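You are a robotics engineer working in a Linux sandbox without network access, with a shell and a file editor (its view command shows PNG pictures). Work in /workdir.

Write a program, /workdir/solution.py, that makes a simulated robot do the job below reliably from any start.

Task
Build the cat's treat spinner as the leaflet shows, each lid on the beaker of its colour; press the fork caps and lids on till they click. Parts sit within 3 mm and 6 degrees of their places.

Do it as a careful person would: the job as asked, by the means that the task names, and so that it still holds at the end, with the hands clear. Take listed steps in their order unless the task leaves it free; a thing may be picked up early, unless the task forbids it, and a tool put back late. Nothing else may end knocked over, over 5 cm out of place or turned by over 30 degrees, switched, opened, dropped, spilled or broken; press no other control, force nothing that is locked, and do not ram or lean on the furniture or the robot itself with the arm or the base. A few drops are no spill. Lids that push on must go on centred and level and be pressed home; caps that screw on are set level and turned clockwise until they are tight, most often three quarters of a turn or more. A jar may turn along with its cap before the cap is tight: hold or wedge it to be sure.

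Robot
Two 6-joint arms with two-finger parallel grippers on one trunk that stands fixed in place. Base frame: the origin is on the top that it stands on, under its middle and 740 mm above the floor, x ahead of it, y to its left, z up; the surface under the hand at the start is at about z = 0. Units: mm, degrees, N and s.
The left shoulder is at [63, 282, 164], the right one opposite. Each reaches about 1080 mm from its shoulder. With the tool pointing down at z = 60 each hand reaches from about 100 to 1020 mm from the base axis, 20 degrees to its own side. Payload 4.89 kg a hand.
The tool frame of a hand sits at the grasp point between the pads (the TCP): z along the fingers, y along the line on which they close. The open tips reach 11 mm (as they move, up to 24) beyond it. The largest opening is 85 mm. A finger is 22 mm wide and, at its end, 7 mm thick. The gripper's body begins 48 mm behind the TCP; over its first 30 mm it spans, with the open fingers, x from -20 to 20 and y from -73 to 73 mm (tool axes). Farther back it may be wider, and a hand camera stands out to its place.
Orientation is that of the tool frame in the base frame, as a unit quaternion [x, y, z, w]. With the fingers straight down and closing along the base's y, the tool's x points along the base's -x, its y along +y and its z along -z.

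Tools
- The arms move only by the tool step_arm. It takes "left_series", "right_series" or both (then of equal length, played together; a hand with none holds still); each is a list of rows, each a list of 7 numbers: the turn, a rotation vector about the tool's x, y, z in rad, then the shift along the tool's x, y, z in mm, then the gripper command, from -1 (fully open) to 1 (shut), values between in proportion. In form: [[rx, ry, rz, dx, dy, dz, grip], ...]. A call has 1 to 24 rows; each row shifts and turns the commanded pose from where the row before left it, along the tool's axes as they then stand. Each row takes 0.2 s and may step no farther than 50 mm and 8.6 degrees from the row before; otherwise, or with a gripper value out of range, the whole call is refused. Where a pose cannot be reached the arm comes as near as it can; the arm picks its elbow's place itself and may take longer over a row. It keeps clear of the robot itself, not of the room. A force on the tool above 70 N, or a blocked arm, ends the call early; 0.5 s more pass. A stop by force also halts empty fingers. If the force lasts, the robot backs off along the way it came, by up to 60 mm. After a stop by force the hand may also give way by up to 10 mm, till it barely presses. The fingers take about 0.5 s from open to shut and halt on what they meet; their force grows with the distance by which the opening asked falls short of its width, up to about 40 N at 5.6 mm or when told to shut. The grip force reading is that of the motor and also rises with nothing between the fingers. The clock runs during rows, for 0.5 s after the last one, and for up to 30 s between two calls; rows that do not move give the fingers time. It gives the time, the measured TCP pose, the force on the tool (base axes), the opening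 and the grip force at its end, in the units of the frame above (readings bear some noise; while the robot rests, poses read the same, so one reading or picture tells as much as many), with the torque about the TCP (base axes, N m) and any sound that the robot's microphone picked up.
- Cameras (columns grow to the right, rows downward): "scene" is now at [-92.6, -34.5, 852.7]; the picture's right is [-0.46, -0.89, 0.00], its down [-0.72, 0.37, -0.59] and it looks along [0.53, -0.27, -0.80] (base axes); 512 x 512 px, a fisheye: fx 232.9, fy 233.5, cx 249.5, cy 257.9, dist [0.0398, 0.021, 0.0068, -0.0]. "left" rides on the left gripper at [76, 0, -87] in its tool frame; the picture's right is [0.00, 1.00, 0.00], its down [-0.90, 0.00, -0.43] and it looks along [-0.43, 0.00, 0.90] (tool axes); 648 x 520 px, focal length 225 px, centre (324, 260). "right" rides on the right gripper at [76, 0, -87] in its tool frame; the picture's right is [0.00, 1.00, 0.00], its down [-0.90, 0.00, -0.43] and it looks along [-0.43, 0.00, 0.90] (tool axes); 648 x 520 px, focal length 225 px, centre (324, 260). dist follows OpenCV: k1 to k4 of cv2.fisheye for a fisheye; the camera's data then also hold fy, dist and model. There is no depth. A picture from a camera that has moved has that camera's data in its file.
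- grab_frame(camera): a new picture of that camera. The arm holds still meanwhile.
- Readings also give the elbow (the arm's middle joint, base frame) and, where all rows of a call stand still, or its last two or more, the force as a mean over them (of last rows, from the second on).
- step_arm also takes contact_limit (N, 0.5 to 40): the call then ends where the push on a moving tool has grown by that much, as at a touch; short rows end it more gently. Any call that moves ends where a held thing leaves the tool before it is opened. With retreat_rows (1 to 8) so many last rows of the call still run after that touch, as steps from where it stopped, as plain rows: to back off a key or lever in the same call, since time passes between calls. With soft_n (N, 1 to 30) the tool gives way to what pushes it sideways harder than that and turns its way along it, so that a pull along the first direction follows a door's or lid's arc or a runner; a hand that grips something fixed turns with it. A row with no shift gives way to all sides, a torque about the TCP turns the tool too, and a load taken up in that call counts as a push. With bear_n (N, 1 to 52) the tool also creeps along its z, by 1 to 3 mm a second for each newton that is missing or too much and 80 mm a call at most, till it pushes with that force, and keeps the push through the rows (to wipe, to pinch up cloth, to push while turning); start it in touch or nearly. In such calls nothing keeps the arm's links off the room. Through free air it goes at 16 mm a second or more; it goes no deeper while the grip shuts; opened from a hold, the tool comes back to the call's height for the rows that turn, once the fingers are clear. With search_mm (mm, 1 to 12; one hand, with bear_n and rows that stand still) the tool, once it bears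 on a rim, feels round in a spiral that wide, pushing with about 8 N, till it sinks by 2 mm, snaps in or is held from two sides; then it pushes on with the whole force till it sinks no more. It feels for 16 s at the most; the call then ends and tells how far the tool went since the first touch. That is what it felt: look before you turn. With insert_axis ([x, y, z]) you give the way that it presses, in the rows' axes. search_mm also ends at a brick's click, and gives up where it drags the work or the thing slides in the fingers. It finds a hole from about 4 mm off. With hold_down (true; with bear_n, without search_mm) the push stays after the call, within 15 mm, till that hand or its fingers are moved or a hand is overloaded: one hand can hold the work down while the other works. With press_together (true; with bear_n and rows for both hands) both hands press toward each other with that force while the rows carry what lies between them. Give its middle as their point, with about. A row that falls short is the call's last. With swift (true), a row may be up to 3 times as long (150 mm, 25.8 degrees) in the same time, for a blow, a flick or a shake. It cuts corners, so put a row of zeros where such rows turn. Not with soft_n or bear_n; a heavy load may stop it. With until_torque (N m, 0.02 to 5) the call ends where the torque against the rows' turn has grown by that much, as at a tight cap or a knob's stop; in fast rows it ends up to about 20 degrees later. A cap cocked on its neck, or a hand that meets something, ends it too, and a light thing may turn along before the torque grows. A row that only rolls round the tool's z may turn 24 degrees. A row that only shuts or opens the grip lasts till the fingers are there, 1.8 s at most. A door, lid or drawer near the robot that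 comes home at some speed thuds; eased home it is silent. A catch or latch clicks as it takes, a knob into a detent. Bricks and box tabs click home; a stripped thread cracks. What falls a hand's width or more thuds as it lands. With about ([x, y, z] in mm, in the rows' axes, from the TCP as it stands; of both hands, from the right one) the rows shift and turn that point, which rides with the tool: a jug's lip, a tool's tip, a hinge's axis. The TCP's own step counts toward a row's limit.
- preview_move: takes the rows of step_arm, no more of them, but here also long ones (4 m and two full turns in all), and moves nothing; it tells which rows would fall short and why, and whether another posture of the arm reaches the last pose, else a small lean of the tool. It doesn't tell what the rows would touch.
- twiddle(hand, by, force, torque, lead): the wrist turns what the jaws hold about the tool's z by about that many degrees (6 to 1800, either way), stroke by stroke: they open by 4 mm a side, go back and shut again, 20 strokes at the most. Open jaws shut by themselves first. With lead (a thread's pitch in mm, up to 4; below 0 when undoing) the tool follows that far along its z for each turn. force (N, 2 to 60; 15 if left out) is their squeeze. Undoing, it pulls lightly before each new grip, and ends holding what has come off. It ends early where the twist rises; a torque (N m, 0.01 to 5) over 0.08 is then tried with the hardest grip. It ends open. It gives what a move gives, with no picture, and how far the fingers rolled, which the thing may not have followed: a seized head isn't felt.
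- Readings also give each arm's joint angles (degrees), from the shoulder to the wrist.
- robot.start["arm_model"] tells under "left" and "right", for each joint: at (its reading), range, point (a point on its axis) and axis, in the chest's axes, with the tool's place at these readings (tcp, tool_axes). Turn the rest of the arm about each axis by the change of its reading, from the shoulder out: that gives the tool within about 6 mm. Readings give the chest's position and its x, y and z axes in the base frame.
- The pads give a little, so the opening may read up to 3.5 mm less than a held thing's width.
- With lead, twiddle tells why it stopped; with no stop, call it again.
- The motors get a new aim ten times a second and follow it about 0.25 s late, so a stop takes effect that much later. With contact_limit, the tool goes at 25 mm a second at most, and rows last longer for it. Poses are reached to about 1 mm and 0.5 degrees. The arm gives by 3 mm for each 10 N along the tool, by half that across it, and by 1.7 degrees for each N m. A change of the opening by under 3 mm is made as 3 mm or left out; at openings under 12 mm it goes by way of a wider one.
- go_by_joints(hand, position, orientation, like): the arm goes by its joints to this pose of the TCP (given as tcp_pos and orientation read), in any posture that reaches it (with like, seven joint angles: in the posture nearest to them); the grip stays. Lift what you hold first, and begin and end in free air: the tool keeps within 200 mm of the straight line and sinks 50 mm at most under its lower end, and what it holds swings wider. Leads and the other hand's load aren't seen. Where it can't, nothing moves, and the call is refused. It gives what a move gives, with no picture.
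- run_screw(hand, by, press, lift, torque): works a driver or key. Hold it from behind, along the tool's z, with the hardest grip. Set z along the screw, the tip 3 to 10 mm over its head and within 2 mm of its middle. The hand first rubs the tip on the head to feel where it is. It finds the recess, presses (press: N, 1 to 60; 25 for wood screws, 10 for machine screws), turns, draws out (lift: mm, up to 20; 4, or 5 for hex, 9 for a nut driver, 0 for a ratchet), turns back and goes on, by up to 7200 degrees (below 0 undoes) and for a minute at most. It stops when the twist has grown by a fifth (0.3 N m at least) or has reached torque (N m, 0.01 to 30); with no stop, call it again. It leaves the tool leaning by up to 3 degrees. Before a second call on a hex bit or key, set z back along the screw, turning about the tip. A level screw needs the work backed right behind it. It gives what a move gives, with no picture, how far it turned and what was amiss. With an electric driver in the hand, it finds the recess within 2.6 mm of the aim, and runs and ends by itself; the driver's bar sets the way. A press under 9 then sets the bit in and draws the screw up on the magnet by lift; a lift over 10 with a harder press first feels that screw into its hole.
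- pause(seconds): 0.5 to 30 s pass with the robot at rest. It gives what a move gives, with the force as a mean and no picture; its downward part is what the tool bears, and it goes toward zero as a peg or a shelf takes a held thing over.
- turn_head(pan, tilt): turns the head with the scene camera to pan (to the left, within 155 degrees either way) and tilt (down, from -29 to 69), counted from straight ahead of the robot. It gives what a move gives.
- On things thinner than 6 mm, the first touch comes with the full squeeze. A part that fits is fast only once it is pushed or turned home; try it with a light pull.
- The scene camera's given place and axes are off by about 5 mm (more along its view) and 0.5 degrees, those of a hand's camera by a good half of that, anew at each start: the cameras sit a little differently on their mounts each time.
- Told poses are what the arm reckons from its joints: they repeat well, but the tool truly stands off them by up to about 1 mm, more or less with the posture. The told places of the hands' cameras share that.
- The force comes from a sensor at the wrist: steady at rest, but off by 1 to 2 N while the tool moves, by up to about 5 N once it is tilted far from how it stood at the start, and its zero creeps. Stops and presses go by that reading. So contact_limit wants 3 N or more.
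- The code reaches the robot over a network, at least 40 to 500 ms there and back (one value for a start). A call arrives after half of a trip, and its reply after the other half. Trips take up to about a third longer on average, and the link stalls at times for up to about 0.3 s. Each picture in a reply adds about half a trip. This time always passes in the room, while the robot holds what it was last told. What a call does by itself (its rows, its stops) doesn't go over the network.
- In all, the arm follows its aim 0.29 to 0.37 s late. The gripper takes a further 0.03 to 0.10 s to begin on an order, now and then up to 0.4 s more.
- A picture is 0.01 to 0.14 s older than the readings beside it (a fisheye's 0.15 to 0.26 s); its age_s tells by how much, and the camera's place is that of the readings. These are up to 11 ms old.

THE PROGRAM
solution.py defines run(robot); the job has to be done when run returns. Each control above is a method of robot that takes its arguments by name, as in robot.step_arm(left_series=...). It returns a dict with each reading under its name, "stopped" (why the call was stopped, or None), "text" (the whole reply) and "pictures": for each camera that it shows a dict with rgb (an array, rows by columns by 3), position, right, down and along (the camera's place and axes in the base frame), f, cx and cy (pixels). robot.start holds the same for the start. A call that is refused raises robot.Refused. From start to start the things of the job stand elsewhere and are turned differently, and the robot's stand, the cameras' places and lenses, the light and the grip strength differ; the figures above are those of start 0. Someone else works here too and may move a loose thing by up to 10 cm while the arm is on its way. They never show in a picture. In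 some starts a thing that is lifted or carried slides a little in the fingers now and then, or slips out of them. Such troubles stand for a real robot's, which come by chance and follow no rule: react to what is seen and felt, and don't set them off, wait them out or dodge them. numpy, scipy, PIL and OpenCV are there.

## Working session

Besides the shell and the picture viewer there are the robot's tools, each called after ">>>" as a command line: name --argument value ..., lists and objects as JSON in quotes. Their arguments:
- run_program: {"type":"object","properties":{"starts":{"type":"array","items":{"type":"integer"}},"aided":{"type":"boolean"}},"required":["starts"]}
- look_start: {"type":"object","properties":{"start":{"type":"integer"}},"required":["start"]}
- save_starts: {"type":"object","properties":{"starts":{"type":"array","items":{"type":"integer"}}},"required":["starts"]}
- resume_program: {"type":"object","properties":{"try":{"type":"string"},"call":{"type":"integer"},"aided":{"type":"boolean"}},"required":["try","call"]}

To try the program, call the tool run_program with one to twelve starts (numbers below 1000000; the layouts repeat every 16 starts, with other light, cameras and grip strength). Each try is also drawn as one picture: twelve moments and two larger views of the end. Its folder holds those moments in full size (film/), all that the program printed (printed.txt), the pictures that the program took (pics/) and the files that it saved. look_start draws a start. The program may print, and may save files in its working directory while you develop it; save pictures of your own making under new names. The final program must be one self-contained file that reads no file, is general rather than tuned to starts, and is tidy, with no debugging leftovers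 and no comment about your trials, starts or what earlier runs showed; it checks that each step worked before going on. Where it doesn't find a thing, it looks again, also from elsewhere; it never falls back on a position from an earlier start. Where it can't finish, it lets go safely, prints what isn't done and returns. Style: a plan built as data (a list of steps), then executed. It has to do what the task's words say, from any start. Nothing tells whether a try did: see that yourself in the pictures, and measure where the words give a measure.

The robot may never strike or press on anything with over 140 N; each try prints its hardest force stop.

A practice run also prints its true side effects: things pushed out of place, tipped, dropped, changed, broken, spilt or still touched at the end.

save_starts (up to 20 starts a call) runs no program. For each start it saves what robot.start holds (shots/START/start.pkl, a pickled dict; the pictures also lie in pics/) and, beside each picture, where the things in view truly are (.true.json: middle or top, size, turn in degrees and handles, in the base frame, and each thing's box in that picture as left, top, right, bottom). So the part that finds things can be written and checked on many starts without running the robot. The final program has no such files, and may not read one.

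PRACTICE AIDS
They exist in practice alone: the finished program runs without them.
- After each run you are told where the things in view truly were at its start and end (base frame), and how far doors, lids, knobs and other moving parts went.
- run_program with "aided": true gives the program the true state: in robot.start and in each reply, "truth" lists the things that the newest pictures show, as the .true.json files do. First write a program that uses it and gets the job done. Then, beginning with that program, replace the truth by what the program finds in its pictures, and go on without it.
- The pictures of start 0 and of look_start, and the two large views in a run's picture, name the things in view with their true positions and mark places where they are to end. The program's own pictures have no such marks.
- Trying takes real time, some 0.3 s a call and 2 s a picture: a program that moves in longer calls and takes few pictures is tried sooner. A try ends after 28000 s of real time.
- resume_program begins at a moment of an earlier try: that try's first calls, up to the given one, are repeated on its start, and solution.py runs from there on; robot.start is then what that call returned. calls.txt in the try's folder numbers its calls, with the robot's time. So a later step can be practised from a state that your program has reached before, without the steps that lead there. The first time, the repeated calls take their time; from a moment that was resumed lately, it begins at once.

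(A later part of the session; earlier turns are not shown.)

```bash
cd /workdir; head -c 700 runs/003_start0/printed.txt; echo; python3 -c "
import json,pickle,numpy as np
from scipy.spatial.transform import Rotation as Rot
for s in list(range(16,32))+[33,49,65,47]:
    a=json.load(open(f'shots/{s}/pics/000_scene.true.json'))['things']
    b=json.load(open(f'shots/{s%16}/pics/000_scene.true.json'))['things']
    d=pickle.load(open(f'shots/{s}/start.pkl','rb'));e=pickle.load(open(f'shots/{s%16}/start.pkl','rb'))
    diff=[(x['name'],x['centre'],x['yaw'],x['tilt']) for x in a if not any(x['centre']==y['centre'] and x['yaw']==y['yaw'] for y in b)]
    R=Rot.from_quat(d['left_orientation']).as_matrix(); c=d['pictures']['left']
    print(s,d['left_tcp_pos'],e['left_tcp_pos'],d['head pan, tilt'],(R.T@(c['position']-d['left_tcp_pos'])).round(1),(R.T@c['along']).round(3),c['f'],d['pictures']['scene']['f'],diff)
"
```

```text
[{'name': 'spinner base', 'centre': [291.0, -66.0, 14.0], 'size': [320.0, 170.0, 27.0], 'yaw': -89.0, 'tilt': 0, 'foot_top_z': [0.0, 27.0]}, {'name': 'treat trough', 'centre': [119.0, 198.0, 11.0], 'size': [200.0, 50.0, 22.0], 'yaw': -25.0, 'tilt': 0, 'foot_top_z': [0.0, 22.0]}, {'name': 'upright', 'centre': [418.0, 67.0, 57.0], 'size': [18.0, 30.0, 113.0], 'yaw': 41.0, 'tilt': 0, 'foot_top_z': [0.0, 113.0]}, {'name': 'upright', 'centre': [138.0, 38.0, 57.0], 'size': [18.0, 30.0, 113.0], 'yaw': 168.0, 'tilt': 0, 'foot_top_z': [0.0, 113.0]}, {'name': 'upright', 'centre': [288.0, 281.0, 57.0], 'size': [18.0, 30.0, 113.0], 'yaw': -159.0, 'tilt': 0, 'foot_top_z': [0.0, 113.0]}, {'name': 'upright
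16 [616.3, 206.2, 277.5] [653.3, 300.2, 265.3] [7.3, 59.6] [ 75.9  -0.5 -85.9] [-0.429 -0.001  0.903] 225.4 232.9 [('blue lid', [219.0, -389.0, 8.0], -44.0, 0)]
17 [603.5, 108.7, 285.1] [543.5, 136.7, 254.3] [4.9, 68.8] [ 75.5   0.2 -86.3] [-0.429 -0.001  0.903] 225.4 232.9 []
18 [604.5, 365.5, 337.4] [611.0, 289.9, 349.4] [-15.0, 65.4] [ 75.7   0.3 -86.2] [-0.43   0.     0.903] 225.4 232.9 []
19 [612.1, 395.5, 299.5] [554.3, 352.4, 264.2] [3.6, 47.9] [ 76.9  -0.4 -85.9] [-0.432 -0.001  0.902] 225.4 232.9 [('leaflet', [636.0, -98.0, 133.0], -92.0, 0)]
20 [567.8, 215.9, 348.2] [605.4, 329.9, 258.0] [-2.6, 52.2] [ 76.9   0.6 -86. ] [-0.43  -0.     0.903] 225.4 232.9 []
21 [612.3, 280.0, 298.1] [635.0, 390.2, 259.1] [3.4, 56.2] [ 75.6  -0.3 -86.5] [-0.43  -0.001  0.903] 225.4 232.9 [('upright', [177.0, 280.0, 57.0], -47.0, 0)]
22 [523.4, 202.7, 315.2] [552.2, 242.7, 313.5] [8.2, 68.7] [ 75.7  -0.4 -86.4] [-0.431  0.001  0.902] 225.4 232.9 [('upright', [558.0, 343.0, 57.0], 41.0, 0), ('upright', [417.0, 194.0, 57.0], -1.0, 0), ('fork cap', [425.0, 377.0, 9.0], 37.0, 0)]
23 [520.7, 207.7, 339.1] [544.6, 133.6, 279.5] [-18.7, 68.8] [ 77.3  -0.1 -86.3] [-0.431 -0.001  0.902] 225.4 232.9 [('leaflet', [627.0, -123.0, 133.0], -92.0, 0)]
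24 [388.0, -6.0, 351.8] [560.3, 31.9, 327.4] [-12.5, 54.9] [ 76.2   0.6 -86.6] [-0.429  0.001  0.903] 225.4 232.9 [('red lid', [145.0, -604.0, 8.0], -100.0, 0), ('yellow lid', [172.0, -504.0, 8.0], -113.0, 0)]
25 [595.5, 71.2, 262.0] [557.8, 62.2, 282.5] [-25.6, 49.4] [ 76.2   1.  -86. ] [-0.431  0.     0.902] 225.4 232.9 [('treat trough', [289.0, 303.0, 11.0], -63.0, 0), ('upright', [438.0, 65.0, 57.0], 113.0, 0), ('yellow beaker', [414.0, -352.0, 40.0], -83.0, 0), ('fork cap', [256.0, 60.0, 9.0], 61.0, 0), ('blue lid', [364.0, -535.0, 8.0], -15.0, 0)]
26 [643.2, 72.3, 245.5] [558.0, 56.7, 295.6] [-17.3, 46.6] [ 75.5  -0.1 -86.3] [-0.432 -0.     0.902] 225.4 232.9 [('treat trough', [497.0, 357.0, 11.0], -4.0, 0), ('upright', [172.0, 54.0, 57.0], -89.0, 0), ('red beaker', [466.0, -362.0, 40.0], -126.0, 0), ('red lid', [309.0, -447.0, 8.0], 79.0, 0), ('yellow lid', [369.0, -360.0, 8.0], 80.0, 0), ('blue lid', [276.0, -550.0, 8.0], -70.0, 0)]
27 [544.5, 410.9, 264.5] [627.8, 433.7, 255.7] [-13.9, 51.8] [ 77.   -0.2 -86.1] [-0.43   0.001  0.903] 225.4 232.9 [('fork cap', [229.0, 363.0, 9.0], 30.0, 0)]
28 [571.7, 176.0, 331.3] [539.7, 285.0, 265.7] [0.4, 55.9] [ 75.5   0.5 -86.6] [-0.429 -0.     0.903] 225.4 232.9 []
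29 [389.7, 271.3, 331.9] [485.9, 281.9, 276.4] [10.8, 51.3] [ 76.5  -0.4 -86.2] [-0.43  -0.001  0.903] 225.4 232.9 []
30 [485.0, 282.7, 316.4] [529.7, 331.2, 282.4] [3.5, 60.4] [ 75.4   0.1 -86. ] [-0.429 -0.002  0.903] 225.4 232.9 []
31 [385.3, -49.1, 316.6] [382.3, -66.8, 288.8] [-30.5, 62.7] [ 75.9   0.1 -86.5] [-0.43   0.001  0.903] 225.4 232.9 [('leaflet', [504.0, -255.0, 133.0], -90.0, 0)]
33 [557.5, 67.8, 291.2] [543.5, 136.7, 254.3] [14.4, 47.5] [ 76.8  -0.8 -85.9] [-0.431  0.     0.902] 225.4 232.9 [('upright', [412.0, 194.0, 57.0], -175.0, 0), ('upright', [463.0, -8.0, 57.0], 34.0, 0), ('yellow beaker', [455.0, -151.0, 40.0], -69.0, 0), ('yellow lid', [86.0, -184.0, 8.0], -18.0, 0)]
49 [557.1, 65.3, 332.1] [543.5, 136.7, 254.3] [25.4, 68.8] [ 76.5   0.6 -86.3] [-0.43  -0.001  0.903] 225.4 232.9 [('upright', [412.0, 194.0, 57.0], -175.0, 0), ('upright', [463.0, -8.0, 57.0], 34.0, 0), ('yellow beaker', [455.0, -151.0, 40.0], -69.0, 0), ('yellow lid', [86.0, -184.0, 8.0], -18.0, 0)]
65 [543.6, 138.0, 306.7] [543.5, 136.7, 254.3] [-28.8, 67.7] [ 76.    0.8 -86.5] [-0.43  -0.001  0.903] 225.4 232.9 [('upright', [412.0, 194.0, 57.0], -175.0, 0), ('upright', [463.0, -8.0, 57.0], 34.0, 0), ('yellow beaker', [455.0, -151.0, 40.0], -69.0, 0), ('yellow lid', [86.0, -184.0, 8.0], -18.0, 0)]
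47 [470.7, -60.7, 260.7] [382.3, -66.8, 288.8] [-43.6, 68.8] [ 77.8  -0.4 -85.8] [-0.429 -0.001  0.903] 225.4 232.9 [('fork cap', [344.0, -56.0, 9.0], 21.0, 0), ('leaflet', [504.0, -255.0, 133.0], -90.0, 0)]
```

```bash
cd /workdir; python3 -c "
import pickle,cv2,numpy as np,glob
from scipy.spatial.transform import Rotation as Rot
np.set_printoptions(suppress=True,linewidth=200)
L=pickle.load(open('runs/003_start0/log.pkl','rb'))
for n,h,c,d in L:
    R=Rot.from_quat(d[h+'_orientation']).as_matrix()
    Rc=np.c_[c['right'],c['down'],c['along']]
    print(n,h,d[h+'_tcp_pos'],c['position'],(R.T@(c['position']-d[h+'_tcp_pos'])).round(1),Rot.from_matrix(R.T@Rc).as_rotvec(degrees=True).round(2),d[h+'_joint angles'],d[h+'_force'])
ims=[]
import json
for s in range(16):
    best=None
    for cam in ('left','right','scene'):
      for ss in (s,s+16):
        t=json.load(open(f'shots/{ss}/pics/000_{cam}.true.json'))['things']
        for x in t:
            if x['name']=='leaflet' and 'box' in x and cam=='scene':
                best=(ss,cam,x['box'])
    if best:
        ss,cam,b=best; im=cv2.imread(f'shots/{ss}/pics/000_{cam}.png')[b[1]:b[3],b[0]:b[2]]
    else:
        im=cv2.imread(f'shots/{s}/pics/000_scene.png')[110:230,170:390]
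    ims.append(cv2.resize(im,(360,270),interpolation=cv2.INTER_CUBIC))
cv2.imwrite('view/a.png',np.vstack([np.hstack(ims[i:i+4]) for i in range(0,16,4)]))
"
```

```text
leaf right [538.9, -240.7, 290.5] [ 422.5 -239.9  287.5] [ 76.9   1.  -87.4] [-19.9  -20.15  88.36] [8.5, -10.5, 0.0, 133.4, 172.8, 96.4, 5.6] [-0.2, -1.4, -0.2]
leaf right [540.8, -139.5, 289.6] [ 424.3 -138.8  286.9] [ 77.1   0.  -87.4] [-20.1  -19.82  88.32] [24.6, -1.1, 0.0, 124.6, 170.5, 109.1, 16.3] [0.0, -1.6, -0.2]
leaf right [539.0, -39.6, 290.2] [422.8 -39.9 287.1] [ 76.8  -0.1 -87.2] [-20.16 -19.93  88.43] [36.1, 7.8, 0.0, 114.6, 166.6, 116.7, 25.1] [0.1, -1.3, -0.3]
leaf right [540.5, 49.9, 290.1] [423.9  49.6 287.7] [ 76.7  -0.2 -87.9] [-20.11 -19.85  88.4 ] [43.9, 16.4, 0.0, 102.7, 159.7, 122.2, 31.6] [0.0, -1.2, -0.6]
leaf right [499.2, 50.3, 195.0] [382.9  50.  193.3] [ 76.5   0.2 -87.6] [-19.96 -19.97  88.36] [47.0, 21.5, 0.0, 112.3, 172.8, 123.6, 34.6] [-0.1, -1.2, 0.2]
leaf right [499.9, -40.4, 195.7] [383.4 -39.6 193.2] [ 76.7   0.4 -87.7] [-19.98 -20.07  88.31] [39.2, 14.1, 0.0, 124.3, 181.2, 119.1, 27.8] [-0.4, -0.6, -0.1]
leaf right [500.1, -139.6, 194.6] [ 383.5 -138.7  191.9] [ 76.9   0.5 -87.7] [-19.96 -20.07  88.35] [27.1, 6.1, 0.0, 136.0, 188.9, 110.5, 18.4] [-0.2, -0.8, -0.6]
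leaf right [499.9, -240.3, 195.7] [ 383.6 -240.8  193.2] [ 76.6   0.3 -87.6] [-19.87 -20.1   88.39] [9.5, -2.6, 0.0, 145.8, 192.8, 96.9, 5.9] [0.1, -0.9, -0.2]
base right [399.4, -66.2, 250.5] [322.3 -65.8 337.2] [ 76.8   0.1 -87. ] [-20.13 -19.8   88.38] [30.4, -1.2, 0.0, 105.4, 104.4, 90.2, 30.5] [0.7, -0.1, -0.9]
base right [380.5, -65.2, 130.2] [303.5 -65.3 217.2] [ 77.3   0.3 -86.7] [-20.07 -20.02  88.33] [31.4, 4.2, 0.0, 119.2, 123.4, 89.6, 31.6] [0.1, -0.4, 0.0]
base right [330.6, -186.4, 80.1] [ 253.3 -186.5  167.2] [ 77.1   0.5 -87.3] [-19.8  -20.    88.25] [18.7, -8.1, 0.0, 140.2, 132.2, 89.9, 18.3] [0.5, -0.1, -0.4]
beaker right [399.5, -327.3, 110.0] [ 322.4 -326.7  197.3] [ 77.3   0.8 -87.1] [-19.89 -20.23  88.27] [-7.2, -12.9, 0.0, 138.0, 125.0, 89.9, -7.1] [0.1, 0.1, -1.4]
beaker right [345.2, -327.2, 110.4] [ 268.2 -325.9  197.6] [ 77.2   0.4 -87.1] [-19.91 -19.92  88.34] [-8.0, -23.0, 0.0, 144.1, 121.1, 90.5, -7.9] [-0.2, -0.1, -0.4]
lid right [439.6, -268.2, 109.4] [ 362.6 -268.6  196.4] [ 77.3  -0.3 -86.7] [-20.27 -20.01  88.29] [2.7, -3.4, 0.0, 130.5, 126.9, 90.2, 2.4] [0.1, -0.5, -0.8]
lid right [450.7, -269.5, 35.4] [ 372.8 -269.5  122.2] [ 77.7   0.4 -87. ] [-20.13 -20.1   88.28] [2.2, 7.2, 0.0, 134.6, 142.0, 89.7, 2.3] [0.0, -0.5, -0.2]
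upright left [449.4, 352.7, 199.9] [374.4 353.1 286.3] [ 74.7   0.2 -86.7] [-19.94 -19.73  88.45] [-10.1, -13.1, 0.0, 123.4, 110.5, 89.9, -10.1] [-0.5, 0.3, -0.5]
upright left [411.9, 352.9, 140.6] [336.4 353.4 227. ] [ 75.5   0.5 -86.4] [-20.   -19.97  88.41] [-11.2, -14.9, 0.0, 134.3, 119.4, 90.0, -11.2] [0.5, 0.5, 0.2]
upright left [460.7, 353.7, 139.0] [384.8 353.9 225.4] [ 76.2   0.4 -86.1] [-20.03 -20.09  88.35] [-9.8, -6.8, 0.0, 128.2, 121.2, 90.1, -9.8] [0.2, 0.5, -0.9]
cap left [459.6, 202.5, 140.7] [383.9 202.6 227.4] [ 76.    0.6 -86.4] [-19.87 -20.26  88.31] [11.6, 0.3, 0.0, 121.3, 121.4, 90.2, 11.6] [0.3, 0.6, -0.3]
cap left [460.6, 202.4, 40.4] [384.4 202.8 126.2] [ 75.9   0.2 -86.1] [-20.01 -20.05  88.38] [11.4, 11.0, 0.0, 128.7, 140.0, 89.9, 11.3] [0.2, 0.7, 0.2]
trough left [229.9, 169.2, 201.0] [155.3 169.3 287.9] [ 75.1   0.2 -86.5] [-19.87 -19.95  88.42] [29.5, -29.5, 0.0, 132.8, 103.2, 89.8, 29.5] [0.5, 0.5, 0.3]
```

View /workdir/view/a.png

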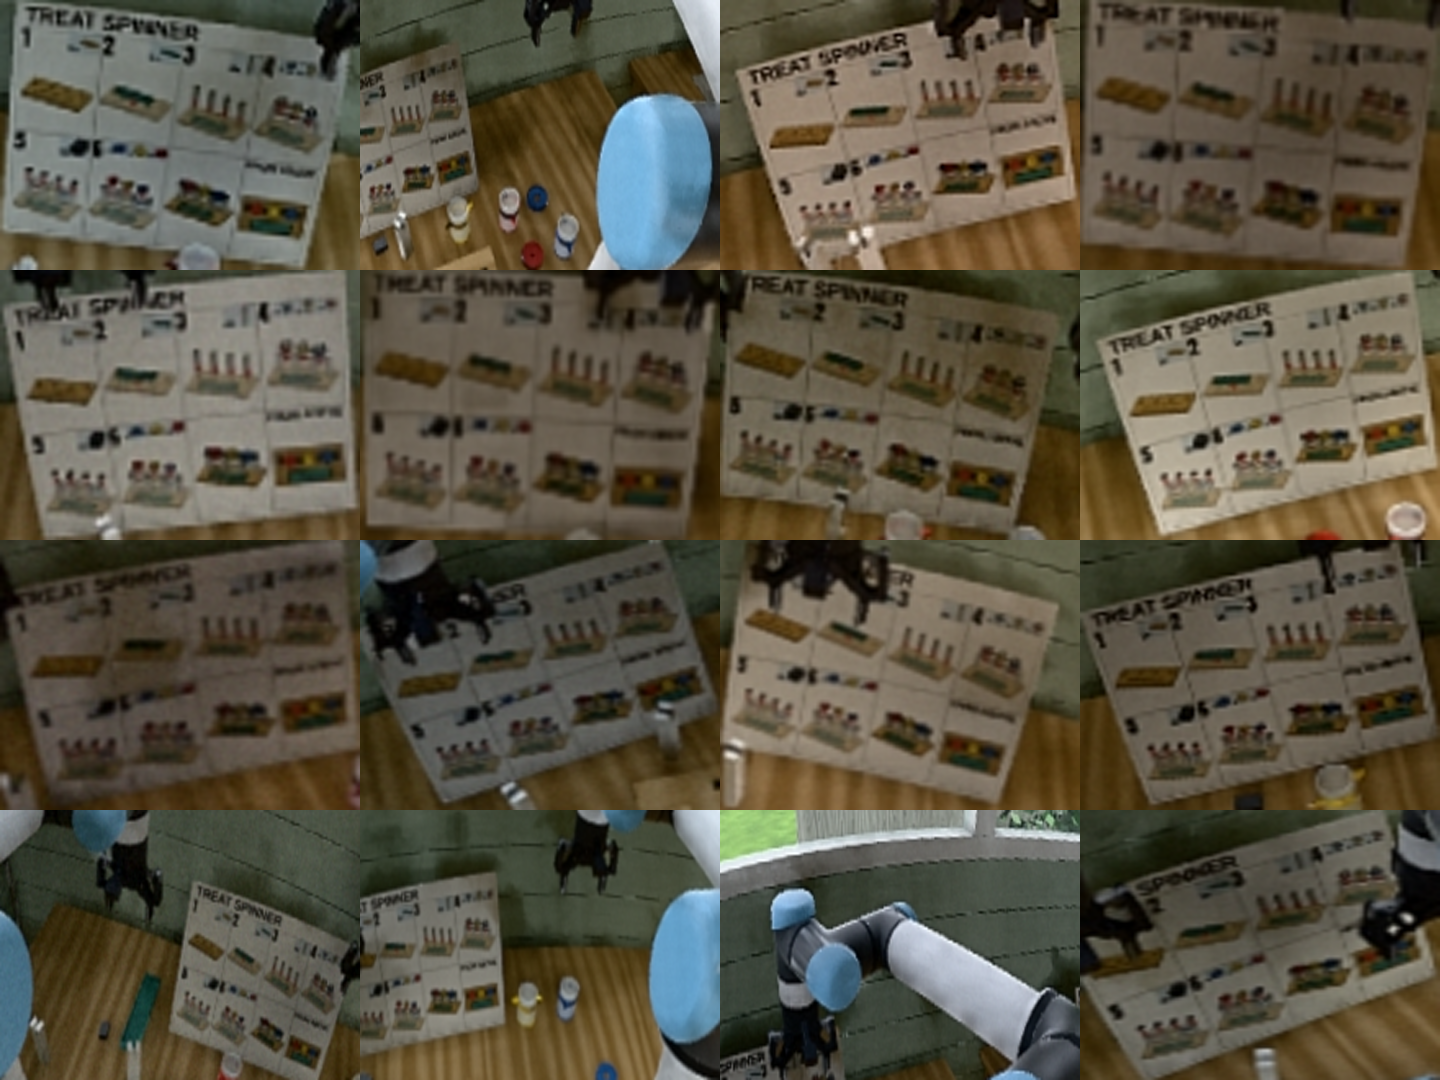

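```bash
cd /workdir
cat > dev/base0.py <<'EOF'
import numpy as np, pickle, cv2
from scipy.spatial.transform import Rotation as Rot
np.set_printoptions(suppress=True,linewidth=200)
def down(yaw,pitch=0):
    return Rot.from_euler('z',yaw,degrees=True).as_matrix()@Rot.from_euler('y',-pitch,degrees=True).as_matrix()@np.diag([-1.,1,-1])
def cam_pose(pic): return np.array(pic['position']),np.c_[pic['right'],pic['down'],pic['along']]
class Bot:
    def __init__(s,robot):
        s.r=robot; s.last=robot.start; s.grip={'left':-1,'right':-1}; s.log=[]
        s.cmd={h:s.pose(h) for h in ('left','right')}
    def pose(s,h):
        return np.array(s.last[h+'_tcp_pos'],float), Rot.from_quat(s.last[h+'_orientation']).as_matrix()
    def rows(s,h,p1,R1,step=45,ang=8):
        p0,R0=s.cmd[h]
        rv=Rot.from_matrix(R0.T@R1).as_rotvec()
        n=int(max(1,np.ceil(np.linalg.norm(p1-p0)/step),np.ceil(np.degrees(np.linalg.norm(rv))/ang)))
        out=[];R=R0
        for i in range(n):
            out.append(list(rv/n)+list(R.T@(p1-p0)/n)+[s.grip[h]])
            R=R@Rot.from_rotvec(rv/n).as_matrix()
        return [[float(v) for v in r] for r in out]
    def move(s,h,p,R,step=45,**k):
        p=np.array(p,float)
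        rows=s.rows(h,p,R,step)
        s.cmd[h]=(p,R)
        for i in range(0,len(rows),24):
            s.last=s.r.step_arm(**{h+'_series':rows[i:i+24]},**k)
            if s.last['stopped']:
                print('STOP',s.last['stopped']); s.cmd[h]=s.pose(h); break
        q,Q=s.pose(h)
        print(h,'to',p.round(1),'err',(q-p).round(1),np.degrees(Rot.from_matrix(Q@R.T).as_rotvec()).round(2),'F',s.last[h+'_force'],'w',s.last[h+'_grip_width'],'t',s.last['time'],s.extra())
        return s.last
    def extra(s):
        return [l for l in s.last['text'].split('\n') if not l.startswith(('left_','right_','time','chest','head','right joints','left joints'))]
    def setgrip(s,h,w):
        g=float(np.clip(1-w/42.5,-1,1))
        s.grip[h]=g
        s.last=s.r.step_arm(**{h+'_series':[[0,0,0,0,0,0,g]]})
        print(h,'grip',w,'->',s.last[h+'_grip_width'],s.last[h+'_grasp_force'],s.last[h+'_force'],'t',s.last['time'],s.extra())
        return s.last
    def shot(s,h,name,truth=False):
        r=s.r.grab_frame(camera=h)
        pic=r['pictures'][h]
        s.log.append((name,h,pic,{k:v for k,v in s.last.items() if k!='pictures'},dict(s.cmd),r.get('truth')))
        return pic
    def save(s,name='log.pkl'):
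        pickle.dump(s.log,open(name,'wb'))
EOF
cat dev/base0.py > solution.py; cat >> solution.py <<'EOF'
def run(robot):
    b=Bot(robot)
    b.move('right',[655,-257,380],down(0))
    b.move('right',[400,-200,300],down(0))
    def aim(h,tgt,yaw,dist,pitch=0,name='cal'):
        R=down(yaw,pitch)
        cam=np.array(tgt)-R@np.array([0,0,dist])
        b.move(h,cam-R@np.array([76,0,-87.]),R); b.shot(h,name)
    for yaw,dist,t in [(0,300,(326,-66,27)),(45,260,(326,-66,27)),(90,260,(326,-66,27)),(135,260,(326,-66,27)),(90,200,(326,-150,27)),(0,200,(326,-150,27)),(-45,200,(326,-110,27)),(-90,200,(326,-110,27)),(-130,260,(326,-66,27)),(-60,260,(326,-66,27)),(0,140,(326,-110,27)),(0,140,(250,-110,27)),(0,260,(290,-66,27))]:
        aim('right',t,yaw,dist)
    aim('right',(326,-66,27),0,260,25)
    aim('right',(326,-66,27),0,260,-25)
    b.move('right',[300,-66,250],down(0))
    r=robot.preview_move(right_series=[[0,0,0,300,0,0,-1]]); print(r)
    r=robot.preview_move(right_series=[[0,0,0,200,-350,0,-1]]); print(r)
    b.move('right',[200,-66,300],down(0)); b.shot('right','mast')
    b.move('right',[200,-66,300],down(0,-30)); b.shot('right','mast')
    b.move('right',[300,-200,300],down(0,-50)); b.shot('right','mast')
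    b.move('right',[400,-400,300],down(0))
    for w in (85,70,60,50,40,30,20,10,0,85):
        b.setgrip('right',w); b.shot('right','grip%d'%w)
    b.move('left',[450,300,300],down(0))
    b.move('left',[400,-66,300],down(0))
    for yaw,dist,t in [(0,300,(326,-66,27)),(45,290,(326,-66,27)),(90,290,(326,-66,27)),(0,290,(326,-66,27)),(-45,290,(326,-66,27)),(-90,290,(326,-66,27)),(-135,290,(326,-66,27)),(-90,200,(326,-110,27))]:
        aim('left',t,yaw,dist)
    b.save()
EOF
```

```text
(no output)
```

>>> run_program --starts '[0]' --aided true

```text
start 0: the program ran to its end; ended at 107 s after 80 calls; force stops 0; side effects: none; picture: runs/005_start0/film.png
truly, at the start (base frame, mm): spinner base middle [291.0, -66.0, 14.0], turned -89.0 degrees; treat trough middle [119.0, 198.0, 11.0], turned -25.0 degrees; upright middle [418.0, 67.0, 57.0], turned 41.0 degrees; upright middle [138.0, 38.0, 57.0], turned 168.0 degrees; upright middle [288.0, 281.0, 57.0], turned -159.0 degrees; upright middle [412.0, 353.0, 57.0], turned -90.0 degrees; red beaker middle [479.0, -146.0, 40.0], turned -104.0 degrees; yellow beaker middle [410.0, -460.0, 40.0], turned -51.0 degrees; blue beaker middle [345.0, -327.0, 40.0], turned -115.0 degrees; fork cap middle [448.0, 203.0, 9.0], turned -128.0 degrees; fork cap middle [354.0, 194.0, 9.0], turned 160.0 degrees; fork cap middle [645.0, 190.0, 9.0], turned -85.0 degrees; fork cap middle [313.0, 334.0, 9.0], turned 164.0 degrees; red lid middle [440.0, -269.0, 8.0], turned 72.0 degrees; leaflet middle [644.0, -100.0, 133.0], turned -90.0 degrees
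truly, at the end (base frame, mm): spinner base middle [291.0, -66.0, 14.0], turned -89.0 degrees; treat trough middle [119.0, 198.0, 11.0], turned -25.0 degrees; upright middle [418.0, 67.0, 57.0], turned 41.0 degrees; upright middle [138.0, 38.0, 57.0], turned 168.0 degrees; upright middle [288.0, 281.0, 57.0], turned -159.0 degrees; upright middle [412.0, 353.0, 57.0], turned -90.0 degrees; red beaker middle [479.0, -146.0, 40.0], turned -104.0 degrees; yellow beaker middle [410.0, -460.0, 40.0], turned -51.0 degrees; blue beaker middle [345.0, -327.0, 40.0], turned -115.0 degrees; fork cap middle [448.0, 203.0, 9.0], turned -128.0 degrees; fork cap middle [354.0, 194.0, 9.0], turned 160.0 degrees; fork cap middle [313.0, 334.0, 9.0], turned 164.0 degrees; red lid middle [440.0, -269.0, 8.0], turned 72.0 degrees; yellow lid middle [149.0, -287.0, 8.0], turned 90.0 degrees; blue lid middle [219.0, -389.0, 8.0], turned -44.0 degrees; leaflet middle [644.0, -100.0, 133.0], turned -90.0 degrees
.0, 9.0], 'size': [24.0, 37.0, 17.0], 'yaw': 164.0, 'tilt': 0, 'foot_top_z': [0.0, 17.0]}, {'name': 'red lid', 'centre': [440.0, -269.0, 8.0], 'size': [57.0, 57.0, 16.0], 'yaw': 72.0, 'tilt': 0, 'foot_top_z': [0.0, 16.0]}, {'name': 'yellow lid', 'centre': [149.0, -287.0, 8.0], 'size': [57.0, 57.0, 16.0], 'yaw': 90.0, 'tilt': 0, 'foot_top_z': [0.0, 16.0]}, {'name': 'blue lid', 'centre': [219.0, -389.0, 8.0], 'size': [57.0, 57.0, 16.0], 'yaw': -44.0, 'tilt': 0, 'foot_top_z': [0.0, 16.0]}], 'pictures': {}}
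right to [200. -66. 300.] err [-0.8 -0.7  0.6] [ 0.11 -0.11 -0.11] F [0.1, -0.6, -0.7] w 85.2 t 51.1 []
right to [200. -66. 300.] err [ 0.5 -0.1  1. ] [ 0.14 -0.2   0.08] F [0.6, -0.3, -1.0] w 85.2 t 53.5 []
right to [ 300. -200.  300.] err [ 0.1 -0.1  0.3] [ 0.3  -0.2   0.11] F [0.6, -1.2, -1.6] w 85.2 t 56.0 []
right to [ 400. -400.  300.] err [ 0.3 -0.6  0.7] [-0.11  0.11  0.23] F [0.1, 0.1, -0.8] w 85.2 t 59.0 []
right grip 85 -> 85.2 0.0 [0.2, 0.3, -0.6] t 60.3 []
right grip 70 -> 70.0 0.0 [0.1, 0.4, -0.5] t 62.3 []
right grip 60 -> 60.0 0.0 [0.2, 0.3, -0.5] t 64.3 []
right grip 50 -> 50.0 0.0 [0.2, 0.2, -0.5] t 66.2 []
right grip 40 -> 40.0 0.1 [0.1, 0.4, -0.4] t 68.3 []
right grip 30 -> 30.0 0.0 [0.2, 0.2, -0.6] t 70.4 []
right grip 20 -> 20.0 0.2 [0.2, 0.3, -0.6] t 72.4 []
right grip 10 -> 10.0 0.1 [0.3, 0.2, -0.6] t 74.4 []
right grip 0 -> 0.0 30.7 [0.1, 0.3, -0.5] t 76.4 []
right grip 85 -> 85.2 0.1 [0.2, 0.4, -0.5] t 78.9 []
left to [450. 300. 300.] err [-0.3  0.6 -0.5] [ 0.   -0.11  0.  ] F [-0.3, -0.2, -0.4] w 85.2 t 81.7 []
left to [400. -66. 300.] err [-1.1  0.2 -0.1] [0.23 0.   0.  ] F [-0.1, 1.2, -0.7] w 85.2 t 84.5 []
left to [402. -66. 240.] err [-0.7 -0.1 -0.1] [0. 0. 0.] F [0.3, 0.1, -0.1] w 85.2 t 85.9 []
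left to [379.7 -12.3 230. ] err [-0.5  0.2 -0.7] [-0.26  0.02 -0.08] F [-0.6, 0.4, -0.3] w 85.2 t 88.8 []
left to [326.  10. 230.] err [-0.5  0.3 -0.3] [-0.32 -0.16  0.  ] F [-0.4, 0.8, -1.1] w 85.2 t 91.5 []
left to [402. -66. 230.] err [-0.1  0.4 -0.6] [-0.11  0.34 -0.11] F [-0.6, -0.1, -0.4] w 85.2 t 95.5 []
left to [ 379.7 -119.7  230. ] err [-0.8  0.1 -0.8] [ 0.15  0.06 -0.03] F [0.0, 1.1, -0.4] w 85.2 t 98.2 []
left to [ 326. -142.  230.] err [-1.  -0.1 -0.1] [ 0.08 -0.24  0.16] F [-0.2, 0.6, -0.1] w 85.2 t 101.1 []
left to [ 272.3 -119.7  230. ] err [-0.7  0.  -0.3] [-0.11 -0.04  0.03] F [0.1, 0.1, -0.7] w 85.2 t 103.9 []
left to [ 326. -186.  140.] err [-1.1  0.  -0.2] [ 0.    0.   -0.16] F [-0.3, 0.6, -0.2] w 85.2 t 106.8 []
```

```bash
cd /workdir; cut -c1-520 runs/005_start0/printed.txt | sed -n 1,21p;  python3 -c "
import pickle,cv2,numpy as np,glob
from scipy.spatial.transform import Rotation as Rot
np.set_printoptions(suppress=True,linewidth=200)
L=pickle.load(open('runs/005_start0/log.pkl','rb'))
for n,h,c,d,cmd,t in L:
    if n.startswith('grip'): continue
    p,R=cmd[h]
    Rc=np.c_[c['right'],c['down'],c['along']]
    print(n,h,(R.T@(c['position']-p)).round(1),Rot.from_matrix(R.T@Rc).as_rotvec(degrees=True).round(2),d[h+'_joint angles'])
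ims=[cv2.rotate(l[2]['rgb'][:,:,::-1],cv2.ROTATE_180) for l in L if l[0] in('mast','grip0','grip20','grip50')]
cv2.imwrite('view/a.png',np.vstack([np.hstack(ims[i:i+3]) for i in range(0,6,3)]))
"
```

```text
right to [ 655. -257.  380.] err [-0.3  0.4  0.3] [ 0.    0.   -0.11] F [0.0, -0.5, -0.9] w 85.2 t 1.6 []
right to [ 400. -200.  300.] err [ 0.1 -0.1  0. ] [-0.11 -0.11 -0.11] F [0.2, -0.6, -0.3] w 85.2 t 4.0 []
right to [402. -66. 240.] err [-0.3 -0.3  0.2] [-0.34  0.11 -0.11] F [0.6, -0.5, -0.9] w 85.2 t 5.9 []
right to [379.7 -12.3 200. ] err [ 0.6 -0.2  0.1] [-0.13  0.32  0.18] F [-0.2, -0.7, -0.1] w 85.2 t 8.8 []
right to [326.  10. 200.] err [ 0.  -0.1 -0.1] [-0.08 -0.08 -0.08] F [0.6, -0.1, -0.6] w 85.2 t 11.6 []
right to [272.3 -12.3 200. ] err [ 0.4 -0.3 -0.2] [ 0.21 -0.09 -0.03] F [0.3, -0.1, -0.7] w 85.2 t 14.3 []
right to [326. -74. 140.] err [ 0.1 -0.3  0.2] [ 0.16 -0.    0.16] F [-0.3, 0.4, -0.5] w 85.2 t 17.1 []
right to [ 402. -150.  140.] err [-0.2 -0.1  0.1] [0.23 0.23 0.23] F [0.1, -0.3, -0.8] w 85.2 t 21.2 []
right to [ 379.7 -163.7  140. ] err [ 0.1 -0.2  0.1] [ 0.    0.   -0.18] F [0.2, -0.2, -0.8] w 85.2 t 24.0 []
right to [ 326. -186.  140.] err [ 0.  -0.3  0.2] [-0.08 -0.08 -0.  ] F [0.6, -0.1, -0.6] w 85.2 t 26.8 []
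right to [ 277.1 -124.2  200. ] err [-0.3 -0.9  0.5] [-0.1   0.21  0.05] F [0.0, -1.0, -0.8] w 85.2 t 29.6 []
right to [ 364.  -131.8  200. ] err [ 0.1 -0.5  0.3] [-0.26  0.02 -0.  ] F [-0.5, -0.5, -0.8] w 85.2 t 33.0 []
right to [ 402. -110.   80.] err [-0.2 -0.8  0. ] [ 0.   -0.11  0.23] F [-0.2, -0.6, -0.5] w 85.2 t 36.2 []
right to [ 326. -110.   80.] err [ 0.  -0.3 -0.1] [ 0.11 -0.34  0.23] F [0.3, -0.4, -0.6] w 85.2 t 38.2 []
right to [366. -66. 200.] err [-0.4 -0.2  0.4] [ 0.11 -0.11  0.23] F [0.0, -0.7, -1.4] w 85.2 t 40.4 []
right to [321.8 -66.  215.9] err [-0.3 -1.   0.7] [0.31 0.04 0.19] F [-0.1, -0.2, -0.8] w 85.2 t 42.9 []
right to [468.  -66.  151.7] err [-0.2 -0.8 -0.1] [-0.11 -0.04  0.02] F [0.8, -0.6, -1.1] w 85.2 t 45.9 []
right to [300. -66. 250.] err [-0.7 -0.5  0.3] [ 0.11  0.11 -0.11] F [0.4, -0.7, -1.3] w 85.2 t 48.6 []
{'stopped': None, 'text': 'every row is in reach', 'every row is in reach': '', 'truth': [{'name': 'spinner base', 'centre': [291.0, -66.0, 14.0], 'size': [320.0, 170.0, 27.0], 'yaw': -89.0, 'tilt': 0, 'foot_top_z': [0.0, 27.0]}, {'name': 'treat trough', 'centre': [119.0, 198.0, 11.0], 'size': [200.0, 50.0, 22.0], 'yaw': -25.0, 'tilt': 0, 'foot_top_z': [0.0, 22.0]}, {'name': 'upright', 'centre': [418.0, 67.0, 57.0], 'size': [18.0, 30.0, 113.0], 'yaw': 41.0, 'tilt': 0, 'foot_top_z': [0.0, 113.0]}, {'name': 'upright'
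{'stopped': None, 'text': "right hand would fall short: row 1 (row 1: the arm would meet the robot's body; short by 115.0 mm and 0.0 degrees; no clear posture reaches the last pose from here)", 'right hand would fall short': "row 1 (row 1: the arm would meet the robot's body; short by 115.0 mm and 0.0 degrees; no clear posture reaches the last pose from here)", 'truth': [{'name': 'spinner base', 'centre': [291.0, -66.0, 14.0], 'size': [320.0, 170.0, 27.0], 'yaw': -89.0, 'tilt': 0, 'foot_top_z': [0.0, 27.0]}, {'name
right to [200. -66. 300.] err [-0.8 -0.7  0.6] [ 0.11 -0.11 -0.11] F [0.1, -0.6, -0.7] w 85.2 t 51.1 []
cal right [ 77.3   0.  -87.3] [-19.95 -20.04  88.45] [30.3, -0.4, 0.0, 106.2, 105.6, 90.2, 30.3]
cal right [ 76.1  -0.2 -87.6] [-19.85 -19.66  88.22] [36.8, 5.1, 0.0, 106.5, 111.3, 90.0, -8.4]
cal right [ 76.4   1.4 -87.1] [-19.86 -20.06  88.52] [42.9, 3.2, 0.0, 108.7, 112.0, 90.1, -47.0]
cal right [ 76.1   1.1 -87. ] [-19.81 -20.17  88.31] [45.5, -3.4, 0.0, 115.3, 112.2, 90.0, -89.5]
cal right [ 76.8   0.5 -86.6] [-20.11 -20.06  88.08] [34.4, -2.5, 0.0, 124.3, 121.9, 89.8, -55.8]
cal right [ 77.1  -0.6 -87.3] [-20.09 -19.72  88.13] [20.2, -2.6, 0.0, 124.3, 121.7, 89.8, 20.0]
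cal right [ 76.8  -0.6 -87. ] [-19.97 -19.97  88.47] [19.6, -6.4, 0.0, 127.9, 121.4, 90.0, 64.7]
cal right [ 76.4  -1.2 -86.9] [-20.18 -19.96  88.31] [19.1, -15.7, 0.0, 134.9, 119.3, 90.1, 109.1]
cal right [ 75.3  -0.1 -86.8] [-20.02 -20.29  88.19] [32.1, -17.8, 0.0, 126.5, 108.4, 89.9, 162.1]
cal right [ 76.7  -0.9 -87.2] [-19.97 -20.21  88.36] [24.9, -9.3, 0.0, 120.3, 110.9, 90.2, 84.9]
cal right [ 77.9  -1.1 -87.1] [-20.24 -19.93  88.12] [25.3, 6.9, 0.0, 125.4, 132.4, 90.1, 25.1]
cal right [ 77.7  -1.  -86.9] [-20.26 -19.95  88.18] [30.2, -0.3, 0.0, 133.4, 133.3, 90.0, 30.0]
cal right [ 77.9  -0.8 -86.9] [-20.23 -19.93  88.13] [32.5, -2.2, 0.0, 114.2, 112.2, 90.0, 32.3]
cal right [ 76.7  -1.6 -88.5] [-20.22 -19.59  88.32] [45.2, -11.3, 0.0, 128.0, 135.0, 107.1, 42.3]
cal right [ 77.3  -0.8 -86.5] [-19.97 -20.11  88.32] [22.3, 20.9, 0.0, 91.6, 89.1, 80.9, 20.3]
mast right [ 77.8  -0.8 -87.8] [-20.09 -19.86  88.46] [47.8, -18.8, 0.0, 112.3, 93.7, 90.0, 47.8]
mast right [ 77.9  -0.5 -87.1] [-20.2  -20.05  88.19] [35.8, -8.6, 0.0, 103.2, 69.7, 73.0, 31.9]
mast right [ 77.6   0.  -86.5] [-20.02 -20.04  88.41] [11.0, 0.8, 0.0, 97.5, 49.0, 81.5, 6.9]
cal left [ 76.4   0.  -86.2] [-20.02 -19.98  88.42] [41.9, 13.4, 0.0, 90.7, 104.0, 90.0, 41.8]
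cal left [ 76.1   0.8 -85.7] [-19.73 -20.09  88.44] [39.0, 6.0, 0.0, 101.2, 107.4, 89.8, 83.9]
cal left [ 75.4   0.3 -86.1] [-19.71 -19.92  88.42] [41.1, -0.8, 0.0, 108.3, 107.8, 89.9, 131.0]
cal left [ 75.3   0.9 -86.2] [-19.72 -19.85  88.42] [41.7, 13.8, 0.0, 91.8, 105.4, 89.8, 41.6]
cal left [ 76.8  -0.1 -85.9] [-20.07 -19.85  88.32] [47.1, 18.2, 0.0, 86.0, 104.1, 90.1, 2.1]
cal left [ 76.2  -0.9 -86.3] [-20.18 -19.7   88.32] [52.4, 17.4, 0.0, 87.1, 104.6, 90.3, -37.5]
cal left [ 76.1  -0.4 -86. ] [-20.   -19.85  88.26] [55.2, 11.8, 0.0, 94.2, 106.2, 90.1, -79.7]
cal left [ 76.6  -0.7 -86.1] [-20.05 -19.93  88.45] [54.7, 26.7, 0.0, 87.7, 114.4, 90.0, -35.4]
```

View /workdir/view/a.png

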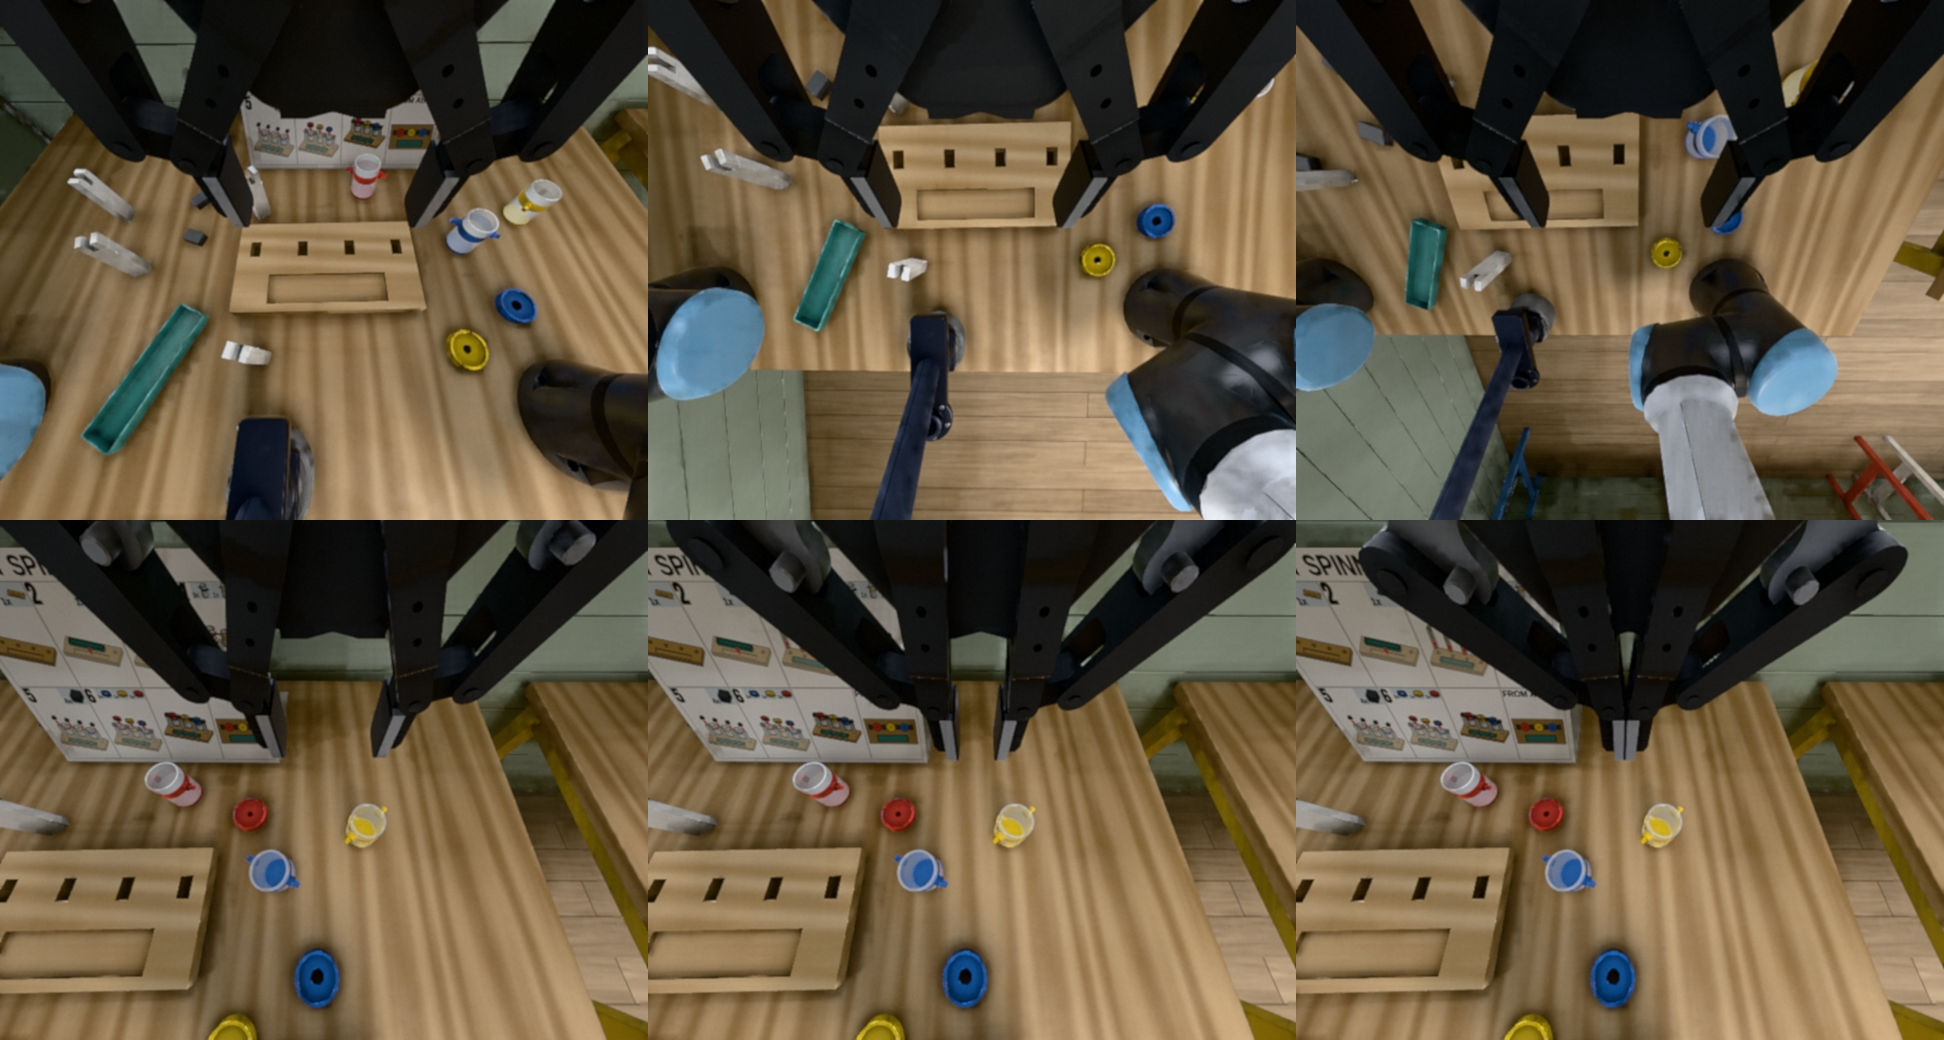

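```bash
cd /workdir; cat > dev/util.py <<'EOF'
import numpy as np, cv2, pickle
from scipy.spatial.transform import Rotation as Rot
np.set_printoptions(suppress=True,linewidth=200)
def cam_pose(pic): return np.array(pic['position']),np.c_[pic['right'],pic['down'],pic['along']]
def proj(pic,P,pose=None):
    c,R=pose or cam_pose(pic)
    Q=(P-c)@R
    return np.stack([pic['cx']+pic['f']*Q[...,0]/Q[...,2],pic['cy']+pic['f']*Q[...,1]/Q[...,2]],-1)
def rectify(pic,o,ex,ey,w,h,s,pose=None):
    u,v=np.meshgrid((np.arange(int(w*s))+.5)/s-w/2,(np.arange(int(h*s))+.5)/s-h/2)
    P=np.array(o)+u[...,None]*np.array(ex)-v[...,None]*np.array(ey)
    q=proj(pic,P,pose).astype(np.float32)
    return cv2.remap(pic['rgb'][:,:,::-1],q[...,0],q[...,1],cv2.INTER_CUBIC)
def rz(d): return Rot.from_euler('z',d,degrees=True).as_matrix()
EOF
python3 -c "
import sys; sys.path.insert(0,'dev')
from util import *
L=pickle.load(open('runs/005_start0/log.pkl','rb'))
R=rz(-89)
ims=[rectify(L[i][2],[291,-66,27],R[:,0],R[:,1],340,190,2.5) for i in (12,2,10,11,21+7,len(L)-1)]
cv2.imwrite('view/a.png',np.vstack([np.hstack(ims[i:i+2]) for i in range(0,6,2)]))
"
```

```text
(no output)
```

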